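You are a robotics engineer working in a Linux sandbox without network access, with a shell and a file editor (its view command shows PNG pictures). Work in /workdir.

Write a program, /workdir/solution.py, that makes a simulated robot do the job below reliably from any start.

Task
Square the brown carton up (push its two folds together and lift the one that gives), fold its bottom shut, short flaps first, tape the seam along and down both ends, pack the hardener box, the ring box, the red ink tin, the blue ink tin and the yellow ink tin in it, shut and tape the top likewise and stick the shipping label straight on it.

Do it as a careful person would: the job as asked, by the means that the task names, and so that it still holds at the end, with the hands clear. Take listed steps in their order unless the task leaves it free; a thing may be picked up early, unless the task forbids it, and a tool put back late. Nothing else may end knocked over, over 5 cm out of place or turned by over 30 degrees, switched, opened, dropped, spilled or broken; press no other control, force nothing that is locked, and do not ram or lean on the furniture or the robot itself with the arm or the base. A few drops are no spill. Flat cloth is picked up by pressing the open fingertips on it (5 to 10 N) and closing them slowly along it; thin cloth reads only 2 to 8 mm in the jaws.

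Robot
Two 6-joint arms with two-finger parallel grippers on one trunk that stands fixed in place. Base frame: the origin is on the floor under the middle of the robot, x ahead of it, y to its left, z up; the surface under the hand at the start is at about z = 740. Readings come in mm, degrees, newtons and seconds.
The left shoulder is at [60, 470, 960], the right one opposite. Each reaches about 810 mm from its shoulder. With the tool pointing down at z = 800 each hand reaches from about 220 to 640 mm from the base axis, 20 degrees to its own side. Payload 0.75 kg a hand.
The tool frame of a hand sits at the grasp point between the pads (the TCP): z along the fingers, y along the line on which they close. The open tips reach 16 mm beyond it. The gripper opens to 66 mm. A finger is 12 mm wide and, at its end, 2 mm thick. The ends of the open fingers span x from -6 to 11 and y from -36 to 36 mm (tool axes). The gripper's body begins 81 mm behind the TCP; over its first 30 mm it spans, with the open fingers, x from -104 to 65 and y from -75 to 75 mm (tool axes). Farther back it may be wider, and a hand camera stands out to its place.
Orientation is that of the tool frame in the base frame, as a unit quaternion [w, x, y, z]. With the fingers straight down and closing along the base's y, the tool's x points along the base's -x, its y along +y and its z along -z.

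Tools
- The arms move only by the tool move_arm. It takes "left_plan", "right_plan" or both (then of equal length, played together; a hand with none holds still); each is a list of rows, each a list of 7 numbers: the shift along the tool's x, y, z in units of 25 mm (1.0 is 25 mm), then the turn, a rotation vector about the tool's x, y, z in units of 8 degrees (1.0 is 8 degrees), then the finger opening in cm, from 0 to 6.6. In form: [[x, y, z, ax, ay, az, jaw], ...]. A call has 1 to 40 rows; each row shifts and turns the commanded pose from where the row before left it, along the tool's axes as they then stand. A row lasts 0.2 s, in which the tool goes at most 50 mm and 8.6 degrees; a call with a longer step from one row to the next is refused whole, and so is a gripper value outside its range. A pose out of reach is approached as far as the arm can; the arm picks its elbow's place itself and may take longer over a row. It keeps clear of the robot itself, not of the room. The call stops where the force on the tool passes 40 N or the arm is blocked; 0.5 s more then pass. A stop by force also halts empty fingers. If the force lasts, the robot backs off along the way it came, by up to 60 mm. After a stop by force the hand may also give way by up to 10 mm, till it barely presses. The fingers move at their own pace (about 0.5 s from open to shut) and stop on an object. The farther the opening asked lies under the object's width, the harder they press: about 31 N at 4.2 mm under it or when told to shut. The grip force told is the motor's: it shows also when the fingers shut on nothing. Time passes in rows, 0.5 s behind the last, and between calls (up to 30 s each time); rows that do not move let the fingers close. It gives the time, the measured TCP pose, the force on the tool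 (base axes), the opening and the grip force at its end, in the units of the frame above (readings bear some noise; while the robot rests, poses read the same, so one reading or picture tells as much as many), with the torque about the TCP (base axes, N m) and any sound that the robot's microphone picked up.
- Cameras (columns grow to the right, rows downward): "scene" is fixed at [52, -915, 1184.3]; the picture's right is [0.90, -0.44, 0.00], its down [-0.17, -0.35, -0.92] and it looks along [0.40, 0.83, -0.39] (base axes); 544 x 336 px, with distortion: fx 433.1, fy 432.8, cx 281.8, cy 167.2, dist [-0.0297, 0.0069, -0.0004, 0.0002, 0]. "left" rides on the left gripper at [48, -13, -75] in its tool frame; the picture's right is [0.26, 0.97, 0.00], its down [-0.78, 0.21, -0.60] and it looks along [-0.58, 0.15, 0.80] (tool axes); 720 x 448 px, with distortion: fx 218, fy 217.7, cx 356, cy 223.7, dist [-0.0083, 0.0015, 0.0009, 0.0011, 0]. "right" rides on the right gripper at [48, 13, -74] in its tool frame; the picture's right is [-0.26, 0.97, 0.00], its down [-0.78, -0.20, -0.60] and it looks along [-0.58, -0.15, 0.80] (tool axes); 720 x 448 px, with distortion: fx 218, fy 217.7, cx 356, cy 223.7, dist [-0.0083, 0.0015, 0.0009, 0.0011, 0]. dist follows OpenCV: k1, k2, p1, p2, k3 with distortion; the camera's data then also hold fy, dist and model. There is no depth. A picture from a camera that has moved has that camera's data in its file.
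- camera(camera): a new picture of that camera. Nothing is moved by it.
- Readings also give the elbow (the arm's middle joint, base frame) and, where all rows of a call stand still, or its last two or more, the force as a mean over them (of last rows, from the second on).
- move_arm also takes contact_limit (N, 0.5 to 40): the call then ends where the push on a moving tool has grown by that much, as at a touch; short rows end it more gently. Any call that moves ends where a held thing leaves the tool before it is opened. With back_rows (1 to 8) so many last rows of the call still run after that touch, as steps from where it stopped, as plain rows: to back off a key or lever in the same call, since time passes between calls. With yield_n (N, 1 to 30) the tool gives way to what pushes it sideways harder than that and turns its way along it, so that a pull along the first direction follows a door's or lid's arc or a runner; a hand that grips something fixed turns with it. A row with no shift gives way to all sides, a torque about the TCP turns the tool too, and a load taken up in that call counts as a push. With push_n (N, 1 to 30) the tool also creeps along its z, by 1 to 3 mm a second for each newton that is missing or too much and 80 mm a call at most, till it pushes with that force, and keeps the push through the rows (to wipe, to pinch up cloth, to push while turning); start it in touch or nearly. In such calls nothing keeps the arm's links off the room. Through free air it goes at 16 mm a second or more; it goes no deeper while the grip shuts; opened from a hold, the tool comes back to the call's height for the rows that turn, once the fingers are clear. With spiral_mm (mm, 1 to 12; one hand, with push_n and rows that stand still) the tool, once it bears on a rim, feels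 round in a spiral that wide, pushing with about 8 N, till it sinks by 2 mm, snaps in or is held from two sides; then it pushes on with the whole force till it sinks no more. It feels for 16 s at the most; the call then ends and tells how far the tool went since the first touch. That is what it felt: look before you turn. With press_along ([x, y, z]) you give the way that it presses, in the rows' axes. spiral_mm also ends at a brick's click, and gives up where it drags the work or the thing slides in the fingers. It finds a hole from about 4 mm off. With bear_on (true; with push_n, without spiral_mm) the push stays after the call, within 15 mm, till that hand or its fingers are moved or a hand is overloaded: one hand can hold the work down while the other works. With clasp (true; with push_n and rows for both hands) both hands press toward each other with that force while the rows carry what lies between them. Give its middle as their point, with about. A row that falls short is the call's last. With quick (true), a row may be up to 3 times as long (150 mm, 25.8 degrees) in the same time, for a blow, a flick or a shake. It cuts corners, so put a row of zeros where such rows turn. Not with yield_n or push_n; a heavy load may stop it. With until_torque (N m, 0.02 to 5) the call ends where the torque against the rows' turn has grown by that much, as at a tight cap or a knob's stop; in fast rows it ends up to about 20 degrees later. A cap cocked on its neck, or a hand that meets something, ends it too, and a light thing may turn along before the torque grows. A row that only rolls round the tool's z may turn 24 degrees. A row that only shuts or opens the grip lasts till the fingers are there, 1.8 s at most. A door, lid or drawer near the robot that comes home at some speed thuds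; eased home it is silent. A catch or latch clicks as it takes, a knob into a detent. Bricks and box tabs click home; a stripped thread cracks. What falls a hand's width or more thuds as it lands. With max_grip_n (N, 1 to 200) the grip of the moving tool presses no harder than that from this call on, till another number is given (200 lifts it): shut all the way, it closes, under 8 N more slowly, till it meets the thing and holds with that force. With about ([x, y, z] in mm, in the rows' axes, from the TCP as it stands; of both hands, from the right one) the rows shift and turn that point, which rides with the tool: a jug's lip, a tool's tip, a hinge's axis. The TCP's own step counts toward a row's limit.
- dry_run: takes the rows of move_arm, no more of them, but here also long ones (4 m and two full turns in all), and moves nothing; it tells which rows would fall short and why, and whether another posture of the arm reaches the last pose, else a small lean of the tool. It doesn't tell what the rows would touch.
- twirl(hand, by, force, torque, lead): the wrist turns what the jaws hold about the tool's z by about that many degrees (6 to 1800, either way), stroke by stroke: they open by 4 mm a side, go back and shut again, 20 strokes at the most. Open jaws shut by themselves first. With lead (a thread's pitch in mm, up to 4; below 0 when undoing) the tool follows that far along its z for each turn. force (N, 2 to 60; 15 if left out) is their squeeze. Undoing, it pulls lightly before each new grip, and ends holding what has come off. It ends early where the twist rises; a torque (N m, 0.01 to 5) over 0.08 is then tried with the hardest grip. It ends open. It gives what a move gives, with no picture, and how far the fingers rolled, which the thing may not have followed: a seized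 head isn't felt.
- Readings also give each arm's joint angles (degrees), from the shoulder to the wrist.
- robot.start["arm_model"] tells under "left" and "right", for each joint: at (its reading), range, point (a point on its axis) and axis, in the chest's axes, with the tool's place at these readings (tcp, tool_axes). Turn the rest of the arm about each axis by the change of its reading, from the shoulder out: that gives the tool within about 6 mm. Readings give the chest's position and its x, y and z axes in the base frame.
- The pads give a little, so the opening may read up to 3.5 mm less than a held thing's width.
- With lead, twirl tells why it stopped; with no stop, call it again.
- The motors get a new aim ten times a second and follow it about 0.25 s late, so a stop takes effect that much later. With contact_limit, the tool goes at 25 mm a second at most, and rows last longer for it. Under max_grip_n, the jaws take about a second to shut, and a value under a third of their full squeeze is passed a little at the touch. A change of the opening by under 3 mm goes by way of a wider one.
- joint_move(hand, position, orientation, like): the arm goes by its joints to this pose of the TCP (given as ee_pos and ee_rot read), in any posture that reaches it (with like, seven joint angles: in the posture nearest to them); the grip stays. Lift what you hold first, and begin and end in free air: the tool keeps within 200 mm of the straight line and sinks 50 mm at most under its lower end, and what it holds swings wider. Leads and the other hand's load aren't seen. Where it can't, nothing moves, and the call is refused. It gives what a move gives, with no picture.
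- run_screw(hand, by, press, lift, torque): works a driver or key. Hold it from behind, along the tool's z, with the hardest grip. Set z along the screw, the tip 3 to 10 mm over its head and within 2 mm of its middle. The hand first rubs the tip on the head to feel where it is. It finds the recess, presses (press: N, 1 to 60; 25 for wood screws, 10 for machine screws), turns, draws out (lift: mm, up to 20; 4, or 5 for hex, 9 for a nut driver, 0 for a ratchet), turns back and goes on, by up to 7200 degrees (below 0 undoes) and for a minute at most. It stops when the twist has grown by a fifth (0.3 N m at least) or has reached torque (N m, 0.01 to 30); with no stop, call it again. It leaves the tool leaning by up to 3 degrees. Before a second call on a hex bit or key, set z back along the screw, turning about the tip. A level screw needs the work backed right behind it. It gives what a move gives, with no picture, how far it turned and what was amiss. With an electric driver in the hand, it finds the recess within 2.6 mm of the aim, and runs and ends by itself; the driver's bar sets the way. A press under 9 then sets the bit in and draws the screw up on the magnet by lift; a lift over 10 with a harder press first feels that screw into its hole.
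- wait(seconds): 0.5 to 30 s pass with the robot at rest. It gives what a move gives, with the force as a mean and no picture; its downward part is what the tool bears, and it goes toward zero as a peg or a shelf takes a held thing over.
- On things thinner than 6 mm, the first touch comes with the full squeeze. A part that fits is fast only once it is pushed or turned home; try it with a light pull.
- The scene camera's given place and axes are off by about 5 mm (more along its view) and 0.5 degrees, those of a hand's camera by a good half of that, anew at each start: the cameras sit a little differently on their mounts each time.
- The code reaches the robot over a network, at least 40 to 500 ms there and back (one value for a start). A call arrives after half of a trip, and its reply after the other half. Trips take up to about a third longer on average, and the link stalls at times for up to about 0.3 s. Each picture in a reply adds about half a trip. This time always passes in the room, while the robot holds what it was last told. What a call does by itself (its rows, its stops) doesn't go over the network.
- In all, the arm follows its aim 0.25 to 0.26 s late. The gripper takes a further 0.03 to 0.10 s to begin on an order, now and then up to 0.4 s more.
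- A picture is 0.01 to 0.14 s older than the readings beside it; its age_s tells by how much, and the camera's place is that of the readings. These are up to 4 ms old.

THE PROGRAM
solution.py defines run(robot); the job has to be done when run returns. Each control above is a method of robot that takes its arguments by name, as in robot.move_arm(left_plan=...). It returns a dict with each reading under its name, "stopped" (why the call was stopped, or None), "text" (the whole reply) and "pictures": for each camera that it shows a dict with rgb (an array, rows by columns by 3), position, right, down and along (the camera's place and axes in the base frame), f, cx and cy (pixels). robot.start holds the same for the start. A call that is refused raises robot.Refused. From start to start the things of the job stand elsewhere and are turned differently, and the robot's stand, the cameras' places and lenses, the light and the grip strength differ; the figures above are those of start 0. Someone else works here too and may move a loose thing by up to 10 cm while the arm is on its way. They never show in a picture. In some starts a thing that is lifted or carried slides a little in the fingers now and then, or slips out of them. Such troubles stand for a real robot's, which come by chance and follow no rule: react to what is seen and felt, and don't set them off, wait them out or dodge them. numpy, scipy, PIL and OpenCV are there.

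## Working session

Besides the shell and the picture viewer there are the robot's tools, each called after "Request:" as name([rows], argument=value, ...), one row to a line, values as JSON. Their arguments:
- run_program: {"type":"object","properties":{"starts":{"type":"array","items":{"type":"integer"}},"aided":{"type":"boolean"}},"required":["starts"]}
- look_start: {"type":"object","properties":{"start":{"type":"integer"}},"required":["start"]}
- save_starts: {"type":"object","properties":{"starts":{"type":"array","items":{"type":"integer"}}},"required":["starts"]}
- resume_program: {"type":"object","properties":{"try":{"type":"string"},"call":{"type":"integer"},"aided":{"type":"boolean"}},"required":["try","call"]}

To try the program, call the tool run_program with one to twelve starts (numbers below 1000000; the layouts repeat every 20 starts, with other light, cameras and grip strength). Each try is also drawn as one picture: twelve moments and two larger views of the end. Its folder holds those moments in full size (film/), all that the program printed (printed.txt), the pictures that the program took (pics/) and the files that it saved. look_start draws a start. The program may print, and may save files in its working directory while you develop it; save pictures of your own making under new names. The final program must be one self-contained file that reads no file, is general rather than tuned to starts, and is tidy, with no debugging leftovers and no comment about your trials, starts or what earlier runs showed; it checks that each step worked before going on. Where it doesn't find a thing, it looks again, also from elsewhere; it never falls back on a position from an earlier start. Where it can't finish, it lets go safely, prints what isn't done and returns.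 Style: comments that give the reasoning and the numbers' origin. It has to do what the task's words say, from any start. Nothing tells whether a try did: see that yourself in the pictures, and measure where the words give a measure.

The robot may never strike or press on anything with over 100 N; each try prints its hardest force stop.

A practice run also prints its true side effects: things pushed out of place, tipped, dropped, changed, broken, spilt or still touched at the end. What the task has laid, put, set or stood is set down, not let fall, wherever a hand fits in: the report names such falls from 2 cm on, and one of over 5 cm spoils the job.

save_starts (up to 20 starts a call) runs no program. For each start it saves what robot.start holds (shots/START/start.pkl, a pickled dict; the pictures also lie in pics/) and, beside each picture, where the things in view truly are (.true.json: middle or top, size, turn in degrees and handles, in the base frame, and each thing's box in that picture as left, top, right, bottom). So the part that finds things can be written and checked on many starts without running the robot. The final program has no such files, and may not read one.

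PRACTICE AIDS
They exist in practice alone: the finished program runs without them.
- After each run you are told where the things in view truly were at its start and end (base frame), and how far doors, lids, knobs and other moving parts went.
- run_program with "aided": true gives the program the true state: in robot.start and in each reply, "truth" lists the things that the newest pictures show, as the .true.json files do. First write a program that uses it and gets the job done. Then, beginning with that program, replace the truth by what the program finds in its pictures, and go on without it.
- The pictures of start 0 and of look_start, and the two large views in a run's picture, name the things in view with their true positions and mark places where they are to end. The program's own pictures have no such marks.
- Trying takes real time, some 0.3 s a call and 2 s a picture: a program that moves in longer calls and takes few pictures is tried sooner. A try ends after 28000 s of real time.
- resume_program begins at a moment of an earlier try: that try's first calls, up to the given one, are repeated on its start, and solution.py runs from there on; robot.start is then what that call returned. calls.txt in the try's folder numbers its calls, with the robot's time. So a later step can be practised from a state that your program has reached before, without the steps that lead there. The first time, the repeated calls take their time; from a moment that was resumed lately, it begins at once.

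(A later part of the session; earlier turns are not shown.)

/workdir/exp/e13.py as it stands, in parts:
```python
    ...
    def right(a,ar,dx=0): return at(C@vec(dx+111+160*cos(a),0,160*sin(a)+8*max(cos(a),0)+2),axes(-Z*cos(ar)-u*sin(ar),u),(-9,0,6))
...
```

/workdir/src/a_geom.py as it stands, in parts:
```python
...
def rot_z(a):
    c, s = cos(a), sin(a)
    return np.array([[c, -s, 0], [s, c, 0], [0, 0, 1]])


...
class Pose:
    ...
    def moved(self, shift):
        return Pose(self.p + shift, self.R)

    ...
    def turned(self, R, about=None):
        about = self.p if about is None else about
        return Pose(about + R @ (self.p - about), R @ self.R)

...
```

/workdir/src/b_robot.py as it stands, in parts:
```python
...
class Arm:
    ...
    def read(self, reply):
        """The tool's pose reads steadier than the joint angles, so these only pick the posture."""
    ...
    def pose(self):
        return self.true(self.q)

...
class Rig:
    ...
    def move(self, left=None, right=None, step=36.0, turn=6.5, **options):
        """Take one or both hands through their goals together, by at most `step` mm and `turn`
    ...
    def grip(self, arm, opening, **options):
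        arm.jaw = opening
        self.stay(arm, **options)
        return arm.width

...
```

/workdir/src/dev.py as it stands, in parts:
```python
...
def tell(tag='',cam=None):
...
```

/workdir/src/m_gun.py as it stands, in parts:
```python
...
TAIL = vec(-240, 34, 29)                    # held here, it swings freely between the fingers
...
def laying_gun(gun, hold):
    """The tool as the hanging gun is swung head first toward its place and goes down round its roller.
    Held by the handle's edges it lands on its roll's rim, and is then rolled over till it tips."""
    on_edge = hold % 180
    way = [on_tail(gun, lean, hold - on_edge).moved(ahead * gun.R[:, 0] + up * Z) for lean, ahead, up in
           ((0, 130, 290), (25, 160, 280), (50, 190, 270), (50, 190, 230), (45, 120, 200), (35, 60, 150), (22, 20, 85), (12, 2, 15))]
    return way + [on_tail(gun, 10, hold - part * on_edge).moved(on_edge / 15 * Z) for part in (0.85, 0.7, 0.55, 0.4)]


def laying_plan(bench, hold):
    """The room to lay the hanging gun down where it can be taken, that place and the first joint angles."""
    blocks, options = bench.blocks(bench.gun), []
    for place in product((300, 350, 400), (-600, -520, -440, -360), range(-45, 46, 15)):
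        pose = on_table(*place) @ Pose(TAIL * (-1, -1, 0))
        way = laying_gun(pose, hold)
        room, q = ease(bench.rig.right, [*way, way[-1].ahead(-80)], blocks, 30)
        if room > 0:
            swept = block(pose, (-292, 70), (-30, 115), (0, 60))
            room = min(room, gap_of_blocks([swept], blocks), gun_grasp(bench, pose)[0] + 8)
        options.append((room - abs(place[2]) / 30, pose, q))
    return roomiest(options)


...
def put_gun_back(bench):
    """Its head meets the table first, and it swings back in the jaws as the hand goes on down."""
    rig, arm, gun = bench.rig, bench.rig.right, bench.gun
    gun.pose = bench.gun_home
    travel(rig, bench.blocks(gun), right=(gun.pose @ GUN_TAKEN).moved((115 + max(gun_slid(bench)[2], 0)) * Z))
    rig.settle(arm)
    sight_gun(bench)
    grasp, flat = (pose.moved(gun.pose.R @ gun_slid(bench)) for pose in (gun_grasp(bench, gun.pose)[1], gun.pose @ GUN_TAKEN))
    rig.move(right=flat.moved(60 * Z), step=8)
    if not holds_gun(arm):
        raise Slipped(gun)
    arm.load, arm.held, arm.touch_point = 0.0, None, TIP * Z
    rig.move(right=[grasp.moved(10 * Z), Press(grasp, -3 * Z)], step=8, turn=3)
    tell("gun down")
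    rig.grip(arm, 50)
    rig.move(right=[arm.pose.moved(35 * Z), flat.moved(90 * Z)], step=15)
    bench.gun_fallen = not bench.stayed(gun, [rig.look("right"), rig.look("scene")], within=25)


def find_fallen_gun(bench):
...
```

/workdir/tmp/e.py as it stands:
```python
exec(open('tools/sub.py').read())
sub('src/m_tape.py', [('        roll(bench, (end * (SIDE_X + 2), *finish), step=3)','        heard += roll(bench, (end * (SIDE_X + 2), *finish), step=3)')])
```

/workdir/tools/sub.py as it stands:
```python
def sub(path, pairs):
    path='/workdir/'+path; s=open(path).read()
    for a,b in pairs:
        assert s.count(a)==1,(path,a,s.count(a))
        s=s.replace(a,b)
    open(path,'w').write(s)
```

```bash
cd /workdir && python3 - <<'E'
exec(open('tools/sub.py').read())
sub('src/m_gun.py',[
('''    Held by the handle's edges it lands on its roll's rim, and is then rolled over till it tips."""
    on_edge = hold % 180
''','''    Held by the handle's edges it lands on its roll's rim, and is then rolled over till it tips,
    which takes its head 22 degrees to the right."""
    on_edge = hold % 180
    gun = gun.turned(rot_z(on_edge / 4), gun @ TAIL)
'''),
('''(-30, 115), (0, 60))''','''(-30, 115 + hold % 180), (0, 60))'''),
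('''    tell("gun down")
    rig.grip(arm, 50)
''','''    tell("gun down")
    arm.bias = np.zeros(6)
    rig.move(right=arm.pose.moved(Z))       # a hand that still pressed would drop on the table as it opens
    tell("gun eased")
    rig.grip(arm, 50)
'''),
])
E
cat tools/mock_extra.py; cat final.sh build.sh exp/all.py; cat src/dev.py
```

```text
g['holds_gun']=lambda *a:True
class _V(View):
    free=np.zeros(3); pose=Pose()
    def __init__(s): pass
Rig.look=lambda rig,c: rig.robot.camera(camera=c) and _V()
g['tape_share']=lambda *a:1.0
_rep=Mock.reply; Mock.reply=lambda m:dict(_rep(m),heard='rip rip')
_say=g['say']; g['say']=lambda *a: a[0]=='heard' or _say(*a)
def _look(rig,c):
    rig.robot.camera(camera=c); v=_V(); v.tool=rig.arms[c].pose if c in rig.arms else None; return v
Rig.look=_look
g['STEPS'][0]=('survey',survey)
class _P:
    def __init__(s,*a,**k): s.image=np.ones((1,1)); s.points=np.zeros((1,1,3))
g['Plan']=_P
#!/bin/bash
# final.sh : the clean program -> solution.py
cd /workdir; cat src/[a-y]_*.py | grep -vE '^\s*(note|tell|trace|ishow|gshow|lshow|say|checkpoint)\(.*\)$' > solution.py
python3 -m py_compile solution.py; grep -nE '\b(note|tell|trace|ishow|gshow|lshow|say|checkpoint)\(' solution.py; python3 -m pyflakes solution.py 2>/dev/null; wc -l solution.py
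#!/bin/bash
# build.sh exp/foo.py : library parts + dev wrapper + experiment -> solution.py
cd /workdir; cat src/[a-c]_*.py $(ls src/[d-y]_*.py 2>/dev/null) src/dev.py "$@" > solution.py; python3 -m py_compile solution.py

def main(bench): steps(bench)


import pickle as _pk, time as _tm
class Logged:
    """Development wrapper: logs every call."""
    def __init__(self, robot, base=0):
        self._r=robot; self.start=robot.start; self.Refused=robot.Refused; self.n=base; self.log=[]; self.truth={}
        self._take(robot.start); self.last=robot.start; self.t0=_tm.time(); self.time=robot.start.get('time',0)
    def _take(self,r):
        if r.get('pictures'): self.fresh=r.get('truth',[])
        for t in r.get('truth',[]):
            self.truth[t['name']]=dict(t,n=self.n) if r.get('pictures') or t['name'] not in self.truth else self.truth[t['name']]
    def __getattr__(self,name):
        f=getattr(self._r,name)
        def call(**kw):
            self.n+=1
            r=f(**kw); self._take(r); self.last=r; self.time=r.get('time',self.time)
            e={k:v for k,v in r.items() if k!='pictures'}
            e['pictures']={}
            for c,p in r.get('pictures',{}).items():
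                fn=f'c{self.n:03d}_{c}.png'
                if not MOCK: cv2.imwrite(fn,p['rgb'][:,:,::-1])
                e['pictures'][c]={**{k:v for k,v in p.items() if k!='rgb'},'file':fn}
            self.log.append(dict(n=self.n,call=name,kw=kw,reply=e,wall=_tm.time()-self.t0))
            for ln in r.get('text','').split('\n'):
                if 'out of reach' in ln: say(ln[:200])
            if r.get('stopped'): say('stopped:',r['stopped'])
            if r.get('heard'): say('heard',r['heard'])
            return r
        return call
    def dump(self):
        _pk.dump(dict(start={k:v for k,v in self.start.items()},log=self.log),open('log.pkl','wb'))
np.set_printoptions(precision=1,suppress=True,linewidth=200)
DEV={}; MOCK=False; RESUME=None
def say(*a):
    r=DEV['rig'].robot; ln=' '.join([f'[{r.n} {r.time:.0f}s]',*[('%.2f'%x if isinstance(x,float) else str(x)) for x in a]])
    if MOCK: print(ln)
    else: open('dev.txt','a').write(ln+'\n')
def note(what,vals):
    say(' .',what,*[f'P{v.p.round()}z{v.R[:,2].round(2).tolist()}y{v.yaw:.0f}' if isinstance(v,Pose) else v.round() if isinstance(v,np.ndarray) and v.size>3 else v for v in vals if isinstance(v,(Pose,np.ndarray,float,int,str))])
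def checkpoint(name):
    rig,bench=DEV['rig'],DEV['bench']; r=rig.robot
    if r.truth and r.log and r.log[-1]['call']!='move_arm': rig.stay(rig.left)
    memo={}
    def enc(o):
        if isinstance(o,(View,Logged)): return None
        if isinstance(o,dict): return {k:enc(v) for k,v in o.items()}
        if isinstance(o,(list,tuple)): return type(o)(enc(v) for v in o)
        if type(o).__name__ in globals() and hasattr(o,'__dict__'):
            if id(o) not in memo: memo[id(o)]=m={'__class__':type(o).__name__}; m.update(enc(o.__dict__))
            return memo[id(o)]
        return o
    _pk.dump(dict(n=r.n,truth=r.truth,dev=enc(DEV)),open(f'ck_{name}.pkl','wb'))
    say(f'CHECKPOINT {name} wall={_tm.time()-r.t0:.0f}')
def thaw(path):
    d=_pk.load(open('/workdir/runs/'+path,'rb')); memo={}
    def dec(o):
        if isinstance(o,dict) and '__class__' in o:
            if id(o) not in memo:
                memo[id(o)]=x=object.__new__(globals()[o['__class__']]); x.__dict__.update({k:dec(v) for k,v in o.items() if k!='__class__'})
            return memo[id(o)]
        if isinstance(o,dict): return {k:dec(v) for k,v in o.items()}
        if isinstance(o,(list,tuple)): return type(o)(dec(v) for v in o)
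        return o
    return d,dec(d['dev'])
def gauge():
    T=DEV['rig'].robot.truth
    if 'brown carton back wall' in T:
        t=T['brown carton']; b=T['brown carton back wall']
        DEV['G']=DEV['bench'].carton.pose@Pose([1.3,0,0])@on_table(*t['centre'][:2],atan2(b['pivot'][1]-t['centre'][1],b['pivot'][0]-t['centre'][0])).inv()
def tell(tag='',cam=None):
    if MOCK: return
    rig=DEV['rig']; r=rig.robot
    for c in (cam or '').split() if r.truth else (): rig.look(c)
    T=r.truth; s=tag+':'
    for a in rig.arms.values(): s+=f' {a.side[0].upper()} err{a.pose.p-a.goal.p} F{a.force.round()} w{a.width:.0f}'
    def now(n):
        n='brown carton '+n
        return ('%.0f'%T[n]['now']+('' if r.n-T[n].get('n',0)<4 else '?')) if n in T else '-'
    if 'G' in DEV and 'brown carton left wall' in T:
        a,b=[DEV['G']@vec(*T[f'brown carton {k} wall']['centre']) for k in SIDES]
        s+=f" | C{((a+b)/2).round()} y{atan2(*(b-a)[1::-1]):.1f}"
        s+=' W '+now('left wall')+'/'+now('right wall')+' B '+' '.join(now(k+' bottom flap') for k in ('left','right','front','back'))+' T '+' '.join(now(k+' top flap') for k in ('left','right','front','back'))
    say(s)
def run(robot):
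    if RESUME:
        d,dev=thaw(RESUME); DEV.update(dev); rig=DEV['rig']; rig.robot=Logged(robot,d['n']); rig.robot.truth={**d['truth'],**rig.robot.truth}
    else:
        DEV['rig']=rig=Rig(Logged(robot)); DEV['bench']=Bench(rig)
    b=DEV['bench']; fresh=Bench(rig)
    for t,f in zip([b.gun,b.feeder,b.leaflet,*b.items],[fresh.gun,fresh.feeder,fresh.leaflet,*fresh.items]): vars(t).update({k:v for k,v in vars(f).items() if k!='pose'})
    b.gun.__class__=TapeGun
    for k,v in vars(fresh).items(): vars(b).setdefault(k,v)
    try: main(DEV['bench'])
    except Exception:
        import traceback; tb='\n'.join(l for l in traceback.format_exc().split('\n') if not l.startswith('    '))[-600:]; MOCK or print(tb); say(tb)
    finally: rig.robot.dump()
def gshow(tag,cams='scene'):
    tell(tag,cams)
    if MOCK: return
    rig=DEV['rig']; b=DEV['bench']; g=rig.robot.truth.get('red tape gun'); P=(rig.right.pose@b.gun_grip.inv()).moved(b.gun_shift)
    say('      roller',b.carton.pose.inv()@(P@ROLLER),'gun err',g and P.inv()@(DEV['G']@vec(*g['centre']))-vec(-141.5,47,29),[t for t in rig.robot.fresh if 'tape' in t['name'] and 'gun' not in t['name']] or '')
def ishow(item=None):
    if MOCK: return
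    r=DEV['rig'].robot; b=DEV['bench']; T=r.truth
    if 'G' not in DEV: return
    a,c=[DEV['G']@vec(*T[f'brown carton {k} wall']['centre']) for k in SIDES]; C=Pose((a+c)/2,rot_z(wrap(atan2(*(c-a)[1::-1]),180)))
    seen={}
    for e in r.log[-3:]:
        for t in e['reply'].get('truth',[]) if e['reply']['pictures'] else []:
            if 'centre' not in t: continue
            p=C.inv()@(DEV['G']@vec(*t['centre']))
            if 'carton' not in t['name'] and abs(p[0])<130 and abs(p[1])<100: seen[tuple(p.round())]=f"{t['name'][:4]}{p.round()}t{t.get('tilt')}"
    say('   true',*seen.values())
def lshow(tag,cams='left right scene'):
    tell(tag,cams)
    if MOCK or 'G' not in DEV: return
    rig=DEV['rig']; b=DEV['bench']; g=rig.robot.truth.get('shipping label'); p=DEV['G']@vec(*g['centre'])
    say('      label',rig.robot.n-g['n'],'in carton',b.carton.pose.inv()@p,'in tool',rig.left.pose.inv()@p,{k:v for k,v in g.items() if k not in('name','n','centre')})
def trace():
    import traceback; tb=traceback.format_exc(); say('TROUBLE line ',' '.join(re.findall(r'in (\w+)\n',tb)),tb.strip().split('\n')[-1])
NAMES='survey clear square stood short long taped upright flared packed short2 long2 taped2 label pressed tidy'.split()
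def steps(bench,first='survey',last='tidy'):
    for k in range(NAMES.index(first),NAMES.index(last)+1):
        if not done(bench,STEPS[k][1]): print('NOT DONE',NAMES[k]); return
        if k==0: gauge()
        checkpoint(NAMES[k])
    print('done')
def cshow(tag,want=None,cam='scene'):
    """true pose of the carton against a wanted one"""
    if MOCK: return
    rig=DEV['rig']; rig.look(cam); T={t['name']:t for t in rig.robot.fresh}
    P={k[13:]:DEV['G']@vec(*t['centre']) for k,t in T.items() if k.startswith('brown carton') and 'centre' in t}
    s=tag
    for a in rig.arms.values(): s+=f' {a.side[0].upper()} err{a.pose.p-a.goal.p} rot{rotvec(a.goal.R.T@a.pose.R).round()} F{a.force.round()}'
    for w in ('right','back','left','front'):
        if w+' top flap' in P and w+' bottom flap' in P:
            d=P[w+' bottom flap']-P[w+' top flap']; s+=f' axis el {atan2(d[2],np.hypot(*d[:2])):.0f}'; break
    if want: s+=f' (want {np.degrees(np.arcsin(want.pose.R[2,2])):.0f})'+''.join(f' {w[0]}{(want.pose.inv()@P[w+" wall"]).round()}' for w in ('left','right','back') if w+' wall' in P)
    say(s,'W',*[T[k]['now'] for k in ('brown carton right wall',) if k in T])
```

```bash
cd /workdir && echo "g['sight_roller']=lambda b:None" >> tools/mock_extra.py; grep -l "left the tool" runs/0[6-8]*/dev.txt | while read f; do grep -H "TROUBLE.*left the tool" $f | cut -c1-130; done; grep -H "slipped\|left the tool" runs/070*/printed.txt | cut -c1-200
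```

```text
runs/064_start23/dev.txt:[709 1392s] TROUBLE line  done tape_end put_gun_back travel follow <run_path>.Trouble: an arm was stopped
runs/065_start26/dev.txt:[530 1045s] TROUBLE line  done tape_end tape_seam travel follow <run_path>.Trouble: an arm was stopped on
runs/082_start52/dev.txt:[33 69s] TROUBLE line  done clear_space put_aside travel follow <run_path>.Trouble: an arm was stopped on
runs/082_start52/dev.txt:[599 1092s] TROUBLE line  done tape_end put_gun_back travel follow <run_path>.Trouble: an arm was stopped
runs/088_start45/dev.txt:[239 413s] TROUBLE line  done tape_end tape_seam travel follow <run_path>.Trouble: an arm was stopped on 
runs/088_start45/dev.txt:[641 1118s] TROUBLE line  done tape_end put_gun_back travel follow <run_path>.Trouble: an arm was stopped
runs/088_start47/dev.txt:[528 985s] TROUBLE line  done tape_end tape_seam travel follow <run_path>.Trouble: an arm was stopped on 
runs/088_start50/dev.txt:[234 422s] TROUBLE line  done tape_end put_gun_back travel follow <run_path>.Trouble: an arm was stopped 
runs/070_start33/printed.txt:Trouble: an arm was stopped on its way (stopped in row 35 (right hand): the held thing left the tool; the commanded pose is now the measured one).
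```

```bash
cd /workdir && ./build.sh exp/all.py && timeout 500 python3 tools/mock.py -q 5 2>&1 | tail; sed -n 95,224p src/d_room.py
```

```text
    low: way in 5.5
    low: take the label 5.8
done
5 mock: robot time 833 s, 344 calls, 148 pics, cpu 75.5 s
        if others is not None:
            room = min(room, gap_between(balls, others) - 10)
    return room, track[0]


# About how far the hand's farthest part goes (mm) for each degree of each joint.
SWEEP = vec(10, 10, 8, 3.5, 3.8, 2)


def in_range(q):
    return np.clip(q, JOINT_MIN + 14, JOINT_MAX - 6)


def route(start, end, gap, wanted=25.0):
    """Joint angles (one row for each arm) to pass on the way from start to end so that gap(q)
    stays over `wanted`; near the two ends it may be as small as it is there. Two trees of free
    moves grow till they meet, and the way through them is then pulled tight, joint by joint."""
    ends = [(q, gap(q) - 2) for q in (start, end)]
    if gap(end) < 0:
        raise Trouble("an arm has no room where it should go")

    def apart(a, b):
        return np.linalg.norm((a - b) * SWEEP, axis=-1).max(-1)

    def clear(q):
        return gap(q) >= min(wanted, *(there + 0.1 * apart(q, at) for at, there in ends))

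    def reach(a, b):
        last = a
        for q in np.linspace(a, b, int(apart(a, b) / 15) + 2)[1:]:
            if not clear(q):
                return last, False
            last = q
        return b, True

    def tightened(way):
        for part, k, joint in product((0.5, 1, 0.5, 0.3), range(1, len(way) - 1), np.ndindex(start.shape)):
            before, trial, after = way[k - 1], way[k].copy(), way[k + 1]
            slack = (before + after - 2 * trial)[joint] / 2
            trial[joint] += part * slack
            if abs(part * slack) > 3 and clear(trial) and reach(trial, before)[1] and reach(trial, after)[1]:
                way[k] = trial
        return way

    if reach(start, end)[1]:
        return [end]
    chance = np.random.default_rng(0)
    trees = [[start]], [[end]]
    for k in range(1500):
        spread = min(10 + k / 3, 90)
        aim = chance.uniform(in_range(np.minimum(start, end) - spread), in_range(np.maximum(start, end) + spread))
        for tree in (trees[k % 2], trees[1 - k % 2]):
            branch = tree[np.argmin(apart(np.array([branch[-1] for branch in tree]), aim))]
            aim, met = reach(branch[-1], aim)
            tree.append(branch + [aim])
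        if met:
            rest, way = trees[0][-1][1:] + trees[1][-1][-2::-1], [start]
            while rest:
                skip = next((i for i in range(len(rest) - 1, 0, -1) if reach(way[-1], rest[i])[1]), 0)
                way.append(rest[skip])
                rest = rest[skip + 1:]
            return tightened(way)[1:]
    raise Trouble("an arm finds no free way")


def balls_of(arm, q=None):
    q = arm.q if q is None else q
    return arm_balls(arm.side, q + arm.offsets, max(arm.jaw, arm.width), arm.held)


def travel(rig, blocks, **ends):
    """Take one or both arms through free air to poses or to joint angles."""
    arms = [rig.arms[side] for side in ends]
    end = np.array([arm.joints_for(e) if isinstance(e, Pose) else e for arm, e in zip(arms, ends.values())])
    resting = [balls_of(arm) for arm in rig.arms.values() if arm not in arms]
    blocks = [TABLE_BLOCK, *rig.left.fixtures, *blocks]

    def gap(joints):
        moving = [balls_of(arm, q) for arm, q in zip(arms, joints)]
        return min(gap_to_blocks(np.vstack(moving), blocks), gap_between(*moving, *resting) - 10)

    def follow(way):
        pace = dict(step=22, turn=4.5) if any(arm.load for arm in arms) else {}
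        stopped = rig.move(**pace, **{side: [joints[k] for joints in way] for k, side in enumerate(ends)})
        if stopped:
            raise Trouble(f"an arm was stopped on its way ({stopped})")

    now, way = np.array([arm.goal_q for arm in arms]), []
    for then in route(now, end, gap):
        # Rows cannot take a wrist through straight, so that bit is gone by the joints.
        bend = then[:, 4] - now[:, 4] + 1e-9
        straight, done = -now[:, 4] / bend, np.zeros((len(arms), 1))
        for k in np.argsort(straight):
            if 0 < straight[k] < 1:
                done = np.maximum(done, straight[k] - 7 / abs(bend[k]))
                follow([*way, now + done * (then - now)])
                done[k], way = min(straight[k] + 7 / abs(bend[k]), 1), []
                rig.by_joints(arms[k], (now + done * (then - now))[k])
        now, way = then, [*way, then]
    follow(way)


def attitude(lean, azimuth, spin):
    """The tool pointing down, its x turned to the heading `spin`, then leaned so that its body
    goes toward the heading `azimuth`."""
    return rot(heading(azimuth + 90), lean) @ axes(-Z, heading(spin))


def homeward(arm, point):
    """The heading from a point to an arm's shoulder."""
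    return atan2(*(SHOULDER[arm.side] - point)[1::-1])


def touching(point, R, contact=TIP * Z):
    """The tool pose of orientation R that brings the tool's point `contact` to a place."""
    return Pose(point - R @ contact, R)


def roomiest(options):
    """Of options that each begin with their room."""
    return max(options, key=lambda option: option[0], default=(-np.inf,))


def best(options, what, least=0.0):
    """What follows the room in the roomiest option."""
    choice = roomiest(options)
    note(what, choice)
    if choice[0] < least:
        raise Trouble(f"there is no room to {what}")
    return choice[1:]
```

Request:
run_program(starts=[55,56,57,58,59,60,61,62,71,72,73,74])

```text
start 55: the program ran to its end; ended at 1140 s after 631 calls; force stops 0; side effects: none; picture: runs/089_start55/film.png
truly, at the start (base frame, mm): brown carton middle [416.0, -191.0, 742.0], turned -125.0 degrees; hardener box middle [533.0, 260.0, 756.0], turned 163.0 degrees; brown carton inside top [379.0, -166.0, 823.0], turned -125.0 degrees; ring box middle [372.0, 65.0, 752.0], turned -57.0 degrees; ink tin middle [281.0, 41.0, 760.0], turned 86.0 degrees; ink tin middle [303.0, 280.0, 760.0], turned 174.0 degrees; ink tin middle [326.0, 170.0, 760.0], turned -109.0 degrees; shipping label middle [514.0, 59.0, 815.0], turned -101.0 degrees; brown carton left bottom flap middle [361.0, -117.0, 748.0], turned to 0.0 degrees (shut 90.0, open 0.0); brown carton front bottom flap middle [341.0, -139.0, 742.0], turned to 0.0 degrees (shut 90.0, open 0.0); brown carton left wall middle [433.0, -167.0, 748.0], turned to 2.0 degrees (shut 90.0, open 0.0); brown carton back bottom flap middle [250.0, -271.0, 751.0], turned to 0.0 degrees (shut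 90.0, open 0.0); brown carton back wall middle [325.0, -323.0, 751.0], turned to 178.0 degrees (shut 90.0, open 0.0); brown carton right bottom flap middle [236.0, -298.0, 745.0], turned to -0.0 degrees (shut 90.0, open 0.0); brown carton left top flap middle [505.0, -216.0, 748.0], turned to 0.0 degrees (shut 90.0, open 0.0); brown carton right wall middle [308.0, -348.0, 745.0], turned to 2.0 degrees (shut 90.0, open 0.0)
truly, at the end (base frame, mm): brown carton middle [331.0, -161.0, 792.0], turned 153.0 degrees; shipping label middle [386.0, -49.0, 845.0], turned -117.0 degrees; brown carton front top flap middle [350.0, -125.0, 843.0], turned to 90.2 degrees (shut 90.0, open 0.0); brown carton left top flap middle [429.0, -121.0, 839.0], turned to 90.0 degrees (shut 90.0, open 0.0); brown carton right top flap middle [303.0, -54.0, 837.0], turned to 93.2 degrees (shut 90.0, open 0.0); brown carton back top flap middle [383.0, -50.0, 843.0], turned to 90.3 degrees (shut 90.0, open 0.0); brown carton left wall middle [466.0, -138.0, 792.0], turned to 88.2 degrees (shut 90.0, open 0.0); brown carton right wall middle [267.0, -37.0, 792.0], turned to 88.2 degrees (shut 90.0, open 0.0); brown carton back wall middle [401.0, -14.0, 792.0], turned to 91.8 degrees (shut 90.0, open 0.0); brown carton front bottom flap middle [350.0, -125.0, 742.0], turned to 90.0 degrees (shut 90.0, open 0.0); label feeder middle [539.0, 54.0, 777.0], turned -101.0 degrees
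truly, parts that move: brown carton left bottom flap turns from 90 (shut) to 0 (open) degrees: 0 at the start, 0 to 164.1 on the way, 89.7 at the end; brown carton front bottom flap turns from 90 (shut) to 0 (open) degrees: 0 at the start, -0.3 to 90.5 on the way, 90 at the end; brown carton left wall turns from 90 (shut) to 0 (open) degrees: 2 at the start, 2 to 135 on the way, 88.2 at the end; brown carton back bottom flap turns from 90 (shut) to 0 (open) degrees: 0 at the start, 0 to 90.4 on the way, 90 at the end; brown carton back wall turns from 90 (shut) to 0 (open) degrees: 178 at the start, 45 to 178 on the way, 91.8 at the end; brown carton right bottom flap turns from 90 (shut) to 0 (open) degrees: -0 at the start, -0 to 161.9 on the way, 89.7 at the end; brown carton left top flap turns from 90 (shut) to 0 (open) degrees: 0 at the start, 0 to 146.2 on the way, 90 at the end; brown carton right wall turns from 90 (shut) to 0 (open) degrees: 2 at the start, 2 to 135 on the way, 88.2 at the end
Trouble: an arm was stopped on its way (stopped in row 13 (right hand): the held thing left the tool; the commanded pose is now the measured one).
done

start 56: the program ran to its end; ended at 1468 s after 708 calls; force stops 0; side effects: none; picture: runs/089_start56/film.png
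truly, at the start (base frame, mm): brown carton middle [330.0, -170.0, 742.0], turned -90.0 degrees; hardener box middle [370.0, 192.0, 756.0], turned 105.0 degrees; brown carton inside top [285.0, -170.0, 823.0], turned -90.0 degrees; ring box middle [361.0, -20.0, 752.0], turned 10.0 degrees; ink tin middle [222.0, 5.0, 760.0], turned -2.0 degrees; ink tin middle [228.0, 90.0, 760.0], turned -2.0 degrees; ink tin middle [259.0, 260.0, 760.0], turned -158.0 degrees; shipping label middle [470.0, 60.0, 815.0], turned -90.0 degrees; label feeder middle [496.0, 60.0, 777.0], turned -90.0 degrees; brown carton left wall middle [330.0, -140.0, 748.0], turned to 2.0 degrees (shut 90.0, open 0.0); brown carton left bottom flap middle [243.0, -140.0, 748.0], turned to 0.0 degrees (shut 90.0, open 0.0); brown carton front bottom flap middle [239.0, -170.0, 742.0], turned to 0.0 degrees (shut 90.0, open 0.0); brown carton left top flap middle [417.0, -140.0, 748.0], turned to 0.0 degrees (shut 90.0, open 0.0); brown carton front top flap middle [421.0, -170.0, 742.0], turned to 0.0 degrees (shut 90.0, open 0.0); brown carton back wall middle [330.0, -330.0, 751.0], turned to 178.0 degrees (shut 90.0, open 0.0); brown carton back bottom flap middle [239.0, -330.0, 751.0], turned to 0.0 degrees (shut 90.0, open 0.0)
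truly, at the end (base frame, mm): brown carton middle [347.0, -171.0, 792.0], turned 151.0 degrees; shipping label middle [406.0, -61.0, 845.0], turned -118.0 degrees; brown carton front top flap middle [367.0, -135.0, 843.0], turned to 90.3 degrees (shut 90.0, open 0.0); brown carton left top flap middle [448.0, -133.0, 836.0], turned to 94.3 degrees (shut 90.0, open 0.0); brown carton right top flap middle [323.0, -63.0, 839.0], turned to 90.4 degrees (shut 90.0, open 0.0); brown carton back top flap middle [404.0, -61.0, 843.0], turned to 90.3 degrees (shut 90.0, open 0.0); brown carton right wall middle [287.0, -44.0, 792.0], turned to 89.0 degrees (shut 90.0, open 0.0); brown carton left wall middle [484.0, -152.0, 792.0], turned to 89.0 degrees (shut 90.0, open 0.0); brown carton back wall middle [424.0, -26.0, 792.0], turned to 91.0 degrees (shut 90.0, open 0.0); label feeder middle [496.0, 60.0, 777.0], turned -90.0 degrees
truly, parts that move: brown carton left wall turns from 90 (shut) to 0 (open) degrees: 2 at the start, 2 to 116.2 on the way, 89 at the end; brown carton left bottom flap turns from 90 (shut) to 0 (open) degrees: 0 at the start, 0 to 166.9 on the way, 89.7 at the end; brown carton front bottom flap turns from 90 (shut) to 0 (open) degrees: 0 at the start, -1.3 to 90.6 on the way, 90 at the end; brown carton left top flap turns from 90 (shut) to 0 (open) degrees: 0 at the start, 0 to 161 on the way, 94.3 at the end; brown carton front top flap turns from 90 (shut) to 0 (open) degrees: 0 at the start, -56.3 to 90.5 on the way, 90.3 at the end; brown carton back wall turns from 90 (shut) to 0 (open) degrees: 178 at the start, 45 to 178 on the way, 91 at the end; brown carton back bottom flap turns from 90 (shut) to 0 (open) degrees: 0 at the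 start, -1.3 to 90.6 on the way, 90 at the end; brown carton back top flap turns from 90 (shut) to 0 (open) degrees: 0 at the start, -52.4 to 90.5 on the way, 90.3 at the end
Trouble: an arm was stopped on its way (stopped in row 11 (right hand): the held thing left the tool; the commanded pose is now the measured one).
done

start 57: the program ran to its end; ended at 536 s after 267 calls; force stops 0; side effects: none; picture: runs/089_start57/film.png
truly, at the start (base frame, mm): brown carton middle [424.0, -214.0, 742.0], turned -100.0 degrees; hardener box middle [329.0, 229.0, 756.0], turned -44.0 degrees; brown carton inside top [380.0, -205.0, 823.0], turned -100.0 degrees; ring box middle [438.0, -19.0, 752.0], turned 91.0 degrees; ink tin middle [344.0, -17.0, 760.0], turned -18.0 degrees; ink tin middle [465.0, 111.0, 760.0], turned -159.0 degrees; ink tin middle [382.0, 102.0, 760.0], turned -82.0 degrees; shipping label middle [549.0, 61.0, 815.0], turned -91.0 degrees; brown carton left bottom flap middle [344.0, -168.0, 748.0], turned to 0.0 degrees (shut 90.0, open 0.0); brown carton front bottom flap middle [334.0, -197.0, 742.0], turned to 0.0 degrees (shut 90.0, open 0.0); brown carton left wall middle [430.0, -184.0, 748.0], turned to 2.0 degrees (shut 90.0, open 0.0); brown carton back bottom flap middle [305.0, -354.0, 751.0], turned to 0.0 degrees (shut 90.0, open 0.0); brown carton back wall middle [395.0, -371.0, 751.0], turned to 178.0 degrees (shut 90.0, open 0.0); brown carton left top flap middle [516.0, -200.0, 748.0], turned to 0.0 degrees (shut 90.0, open 0.0); brown carton right bottom flap middle [304.0, -384.0, 745.0], turned to -0.0 degrees (shut 90.0, open 0.0); brown carton front top flap middle [514.0, -230.0, 742.0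], turned to 0.0 degrees (shut 90.0, open 0.0)
truly, at the end (base frame, mm): brown carton middle [329.0, -144.0, 871.0], turned -32.0 degrees; hardener box middle [329.0, 229.0, 756.0], turned -44.0 degrees; brown carton inside top [372.0, -75.0, 916.0], turned -32.0 degrees; ring box middle [325.0, 372.0, 752.0], turned 41.0 degrees; ink tin middle [420.0, 313.0, 760.0], turned 30.0 degrees; ink tin middle [539.0, 296.0, 760.0], turned -155.0 degrees; ink tin middle [465.0, 222.0, 760.0], turned -82.0 degrees; shipping label middle [549.0, 61.0, 815.0], turned -91.0 degrees; brown carton back bottom flap middle [396.0, -32.0, 946.0], turned to 53.5 degrees (shut 90.0, open 0.0); brown carton back wall middle [413.0, -4.0, 871.0], turned to 89.3 degrees (shut 90.0, open 0.0); brown carton right bottom flap middle [432.0, -112.0, 913.0], turned to 97.7 degrees (shut 90.0, open 0.0); brown carton left bottom flap middle [311.0, -36.0, 912.0], turned to 98.4 degrees (shut 90.0, open 0.0); brown carton right wall middle [467.0, -133.0, 871.0], turned to 90.7 degrees (shut 90.0, open 0.0); brown carton front bottom flap middle [346.0, -116.0, 946.0], turned to 53.5 degrees (shut 90.0, open 0.0); brown carton left wall middle [276.0, -15.0, 871.0], turned to 90.7 degrees (shut 90.0, open 0.0); brown carton back top flap middle [413.0, -4.0, 780.0], turned to 0.3 degrees (shut 90.0, open 0.0)
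truly, parts that move: brown carton left bottom flap turns from 90 (shut) to 0 (open) degrees: 0 at the start, 0 to 164.6 on the way, 98.4 at the end; brown carton front bottom flap turns from 90 (shut) to 0 (open) degrees: 0 at the start, -1.5 to 90.6 on the way, 53.5 at the end; brown carton left wall turns from 90 (shut) to 0 (open) degrees: 2 at the start, 2 to 113.9 on the way, 90.7 at the end; brown carton back bottom flap turns from 90 (shut) to 0 (open) degrees: 0 at the start, -1.5 to 90.6 on the way, 53.5 at the end; brown carton back wall turns from 90 (shut) to 0 (open) degrees: 178 at the start, 45 to 178 on the way, 89.3 at the end; brown carton left top flap turns from 90 (shut) to 0 (open) degrees: 0 at the start, 0 to 0 on the way, 0 at the end; brown carton right bottom flap turns from 90 (shut) to 0 (open) degrees: -0 at the start, -0 to 163.2 on the way, 97.7 at the end; brown carton front top flap turns from 90 (shut) to 0 (open) degrees: 0 at the start, -0.1 to 2.9 on the way, 2.9 at the end
Trouble: the tape gun slipped out of the hand.
Trouble: there is no room to get at the tape gun.
Trouble: there is no room to get at the tape gun.
Trouble: there is no room to get at the tape gun.
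NOT DONE taped

start 58: the program ran to its end; ended at 1084 s after 647 calls; force stops 0; side effects: none; picture: runs/089_start58/film.png
truly, at the start (base frame, mm): brown carton middle [304.0, -153.0, 742.0], turned -92.0 degrees; hardener box middle [335.0, 230.0, 756.0], turned 79.0 degrees; brown carton inside top [260.0, -151.0, 823.0], turned -92.0 degrees; ring box middle [304.0, 92.0, 752.0], turned -8.0 degrees; ink tin middle [260.0, 15.0, 760.0], turned 6.0 degrees; ink tin middle [219.0, 92.0, 760.0], turned 3.0 degrees; ink tin middle [246.0, 203.0, 760.0], turned -6.0 degrees; shipping label middle [490.0, 101.0, 815.0], turned -114.0 degrees; label feeder middle [513.0, 91.0, 777.0], turned -114.0 degrees; brown carton left bottom flap middle [218.0, -119.0, 748.0], turned to 0.0 degrees (shut 90.0, open 0.0); brown carton left wall middle [305.0, -123.0, 748.0], turned to 2.0 degrees (shut 90.0, open 0.0); brown carton front bottom flap middle [213.0, -149.0, 742.0], turned to 0.0 degrees (shut 90.0, open 0.0); brown carton left top flap middle [393.0, -127.0, 748.0], turned to 0.0 degrees (shut 90.0, open 0.0); brown carton front top flap middle [395.0, -157.0, 742.0], turned to 0.0 degrees (shut 90.0, open 0.0); brown carton back wall middle [298.0, -313.0, 751.0], turned to 178.0 degrees (shut 90.0, open 0.0); brown carton back bottom flap middle [206.0, -309.0, 751.0], turned to 0.0 degrees (shut 90.0, open 0.0)
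truly, at the end (base frame, mm): brown carton middle [333.0, -163.0, 792.0], turned 153.0 degrees; shipping label middle [388.0, -52.0, 845.0], turned -117.0 degrees; brown carton front top flap middle [351.0, -127.0, 843.0], turned to 90.2 degrees (shut 90.0, open 0.0); brown carton left top flap middle [435.0, -123.0, 839.0], turned to 90.0 degrees (shut 90.0, open 0.0); brown carton right top flap middle [308.0, -59.0, 837.0], turned to 92.5 degrees (shut 90.0, open 0.0); brown carton back top flap middle [391.0, -55.0, 843.0], turned to 90.3 degrees (shut 90.0, open 0.0); brown carton right wall middle [272.0, -40.0, 792.0], turned to 91.0 degrees (shut 90.0, open 0.0); brown carton left wall middle [471.0, -142.0, 792.0], turned to 91.0 degrees (shut 90.0, open 0.0); brown carton back wall middle [410.0, -19.0, 792.0], turned to 89.0 degrees (shut 90.0, open 0.0); label feeder middle [513.0, 91.0, 777.0], turned -114.0 degrees; brown carton front bottom flap middle [351.0, -127.0, 742.0], turned to 90.0 degrees (shut 90.0, open 0.0)
truly, parts that move: brown carton left bottom flap turns from 90 (shut) to 0 (open) degrees: 0 at the start, 0 to 165.3 on the way, 89.8 at the end; brown carton left wall turns from 90 (shut) to 0 (open) degrees: 2 at the start, 2 to 135 on the way, 91 at the end; brown carton front bottom flap turns from 90 (shut) to 0 (open) degrees: 0 at the start, -1.5 to 90.6 on the way, 90 at the end; brown carton left top flap turns from 90 (shut) to 0 (open) degrees: 0 at the start, 0 to 146.2 on the way, 90 at the end; brown carton front top flap turns from 90 (shut) to 0 (open) degrees: 0 at the start, -57.5 to 90.4 on the way, 90.2 at the end; brown carton back wall turns from 90 (shut) to 0 (open) degrees: 178 at the start, 45 to 178 on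 the way, 89 at the end; brown carton back bottom flap turns from 90 (shut) to 0 (open) degrees: 0 at the start, -1.5 to 90.6 on the way, 90.1 at the end; brown carton back top flap turns from 90 (shut) to 0 (open) degrees: 0 at the start, -52.6 to 90.4 on the way, 90.3 at the end
Trouble: the tape gun slipped out of the hand.
done

start 59: the program ran to its end; ended at 920 s after 587 calls; force stops 0; side effects: none; picture: runs/089_start59/film.png
truly, at the start (base frame, mm): brown carton middle [383.0, -134.0, 742.0], turned -87.0 degrees; hardener box middle [385.0, 304.0, 756.0], turned 80.0 degrees; brown carton inside top [339.0, -136.0, 823.0], turned -87.0 degrees; ring box middle [368.0, 128.0, 752.0], turned -78.0 degrees; ink tin middle [255.0, 55.0, 760.0], turned 9.0 degrees; ink tin middle [287.0, 146.0, 760.0], turned -3.0 degrees; ink tin middle [297.0, 237.0, 760.0], turned 158.0 degrees; shipping label middle [541.0, 66.0, 815.0], turned -118.0 degrees; brown carton left wall middle [382.0, -103.0, 748.0], turned to 2.0 degrees (shut 90.0, open 0.0); brown carton left bottom flap middle [294.0, -108.0, 748.0], turned to 0.0 degrees (shut 90.0, open 0.0); brown carton front bottom flap middle [292.0, -138.0, 742.0], turned to 0.0 degrees (shut 90.0, open 0.0); brown carton left top flap middle [469.0, -99.0, 748.0], turned to 0.0 degrees (shut 90.0, open 0.0); brown carton front top flap middle [474.0, -129.0, 742.0], turned to 0.0 degrees (shut 90.0, open 0.0); brown carton back wall middle [392.0, -293.0, 751.0], turned to 178.0 degrees (shut 90.0, open 0.0); brown carton back bottom flap middle [300.0, -298.0, 751.0], turned to 0.0 degrees (shut 90.0, open 0.0); label feeder middle [564.0, 54.0, 777.0], turned -118.0 degrees
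truly, at the end (base frame, mm): brown carton middle [331.0, -136.0, 792.0], turned 172.0 degrees; brown carton inside top [343.0, -55.0, 748.0], turned 172.0 degrees; ring box middle [371.0, -94.0, 759.0], turned -94.0 degrees; ink tin middle [311.0, -106.0, 767.0], turned -19.0 degrees; ink tin middle [320.0, -47.0, 767.0], turned -11.0 degrees; ink tin middle [279.0, 239.0, 760.0], turned 156.0 degrees; shipping label middle [541.0, 66.0, 815.0], turned -118.0 degrees; brown carton back top flap middle [360.0, 43.0, 880.0], turned to -25.2 degrees (shut 90.0, open 0.0); brown carton right top flap middle [233.0, -40.0, 880.0], turned to -1.0 degrees (shut 90.0, open 0.0); brown carton front top flap middle [329.0, -152.0, 880.0], turned to -23.6 degrees (shut 90.0, open 0.0); brown carton left top flap middle [455.0, -71.0, 880.0], turned to -0.0 degrees (shut 90.0, open 0.0); brown carton back wall middle [358.0, 25.0, 792.0], turned to 88.7 degrees (shut 90.0, open 0.0); brown carton right wall middle [234.0, -40.0, 792.0], turned to 91.3 degrees (shut 90.0, open 0.0); brown carton back bottom flap middle [352.0, -15.0, 742.0], turned to 90.1 degrees (shut 90.0, open 0.0); brown carton right bottom flap middle [274.0, -46.0, 746.0], turned to 89.9 degrees (shut 90.0, open 0.0); brown carton left wall middle [455.0, -71.0, 792.0], turned to 91.3 degrees (shut 90.0, open 0.0)
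truly, parts that move: brown carton left wall turns from 90 (shut) to 0 (open) degrees: 2 at the start, 2 to 135 on the way, 91.3 at the end; brown carton left bottom flap turns from 90 (shut) to 0 (open) degrees: 0 at the start, 0 to 164.3 on the way, 89.9 at the end; brown carton front bottom flap turns from 90 (shut) to 0 (open) degrees: 0 at the start, -1.5 to 90.5 on the way, 90.2 at the end; brown carton left top flap turns from 90 (shut) to 0 (open) degrees: 0 at the start, 0 to 0 on the way, -0 at the end; brown carton front top flap turns from 90 (shut) to 0 (open) degrees: 0 at the start, -51.9 to 5.3 on the way, -23.6 at the end; brown carton back wall turns from 90 (shut) to 0 (open) degrees: 178 at the start, 45 to 178 on the way, 88.7 at the end; brown carton back bottom flap turns from 90 (shut) to 0 (open) degrees: 0 at the start, -1.5 to 90.6 on the way, 90.1 at the end; brown carton back top flap turns from 90 (shut) to 0 (open) degrees: 0 at the start, -55.1 to 1.7 on the way, -25.2 at the end
Trouble: the yellow ink tin could not be packed.
Trouble: there is no room to pack the carton.
Trouble: there is no room to pack the carton.
Trouble: there is no room to pack the carton.
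NOT DONE packed

start 60: the program ran to its end; ended at 1684 s after 810 calls; force stops 0; side effects: none; picture: runs/089_start60/film.png
truly, at the start (base frame, mm): brown carton middle [351.0, -196.0, 742.0], turned -81.0 degrees; hardener box middle [546.0, 180.0, 756.0], turned 146.0 degrees; brown carton inside top [307.0, -203.0, 823.0], turned -81.0 degrees; ring box middle [474.0, -13.0, 752.0], turned -91.0 degrees; ink tin middle [317.0, -1.0, 760.0], turned 49.0 degrees; ink tin middle [433.0, 123.0, 760.0], turned 107.0 degrees; ink tin middle [365.0, 266.0, 760.0], turned -114.0 degrees; shipping label middle [560.0, 13.0, 815.0], turned -89.0 degrees; brown carton left wall middle [347.0, -166.0, 748.0], turned to 2.0 degrees (shut 90.0, open 0.0); brown carton left top flap middle [433.0, -153.0, 748.0], turned to 0.0 degrees (shut 90.0, open 0.0); brown carton front top flap middle [442.0, -182.0, 742.0], turned to 0.0 degrees (shut 90.0, open 0.0); brown carton left bottom flap middle [260.0, -180.0, 748.0], turned to 0.0 degrees (shut 90.0, open 0.0); brown carton front bottom flap middle [261.0, -210.0, 742.0], turned to 0.0 degrees (shut 90.0, open 0.0); brown carton back wall middle [376.0, -354.0, 751.0], turned to 178.0 degrees (shut 90.0, open 0.0); brown carton back top flap middle [466.0, -340.0, 751.0], turned to 0.0 degrees (shut 90.0, open 0.0); brown carton back bottom flap middle [286.0, -368.0, 751.0], turned to 0.0 degrees (shut 90.0, open 0.0)
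truly, at the end (base frame, mm): brown carton middle [330.0, -176.0, 792.0], turned 150.0 degrees; shipping label middle [394.0, -70.0, 845.0], turned -120.0 degrees; brown carton front top flap middle [351.0, -140.0, 843.0], turned to 90.4 degrees (shut 90.0, open 0.0); brown carton left top flap middle [435.0, -141.0, 838.0], turned to 91.0 degrees (shut 90.0, open 0.0); brown carton right top flap middle [311.0, -70.0, 835.0], turned to 96.1 degrees (shut 90.0, open 0.0); brown carton back top flap middle [395.0, -71.0, 843.0], turned to 90.3 degrees (shut 90.0, open 0.0); brown carton right wall middle [277.0, -49.0, 792.0], turned to 91.1 degrees (shut 90.0, open 0.0); brown carton left wall middle [470.0, -162.0, 792.0], turned to 91.1 degrees (shut 90.0, open 0.0); brown carton back wall middle [416.0, -36.0, 792.0], turned to 88.9 degrees (shut 90.0, open 0.0); label feeder middle [586.0, 14.0, 777.0], turned -89.0 degrees
truly, parts that move: brown carton left wall turns from 90 (shut) to 0 (open) degrees: 2 at the start, 2 to 114.1 on the way, 91.1 at the end; brown carton left top flap turns from 90 (shut) to 0 (open) degrees: 0 at the start, 0 to 146.4 on the way, 91 at the end; brown carton front top flap turns from 90 (shut) to 0 (open) degrees: 0 at the start, -51 to 90.6 on the way, 90.4 at the end; brown carton left bottom flap turns from 90 (shut) to 0 (open) degrees: 0 at the start, 0 to 164.2 on the way, 89.7 at the end; brown carton front bottom flap turns from 90 (shut) to 0 (open) degrees: 0 at the start, -1.5 to 90.6 on the way, 90 at the end; brown carton back wall turns from 90 (shut) to 0 (open) degrees: 178 at the start, 45 to 178 on the way, 88.9 at the end; brown carton back top flap turns from 90 (shut) to 0 (open) degrees: 0 at the start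, -56.2 to 90.5 on the way, 90.3 at the end; brown carton back bottom flap turns from 90 (shut) to 0 (open) degrees: 0 at the start, -1.5 to 90.6 on the way, 90 at the end
Trouble: an arm was stopped on its way (stopped in row 20 (right hand): the held thing left the tool; the commanded pose is now the measured one).
Trouble: an arm has no room where it should go.
Trouble: an arm was stopped on its way (stopped in row 9 (right hand): the held thing left the tool; the commanded pose is now the measured one).
done

start 61: the program ran to its end; ended at 1019 s after 598 calls; force stops 0; side effects: none; picture: runs/089_start61/film.png
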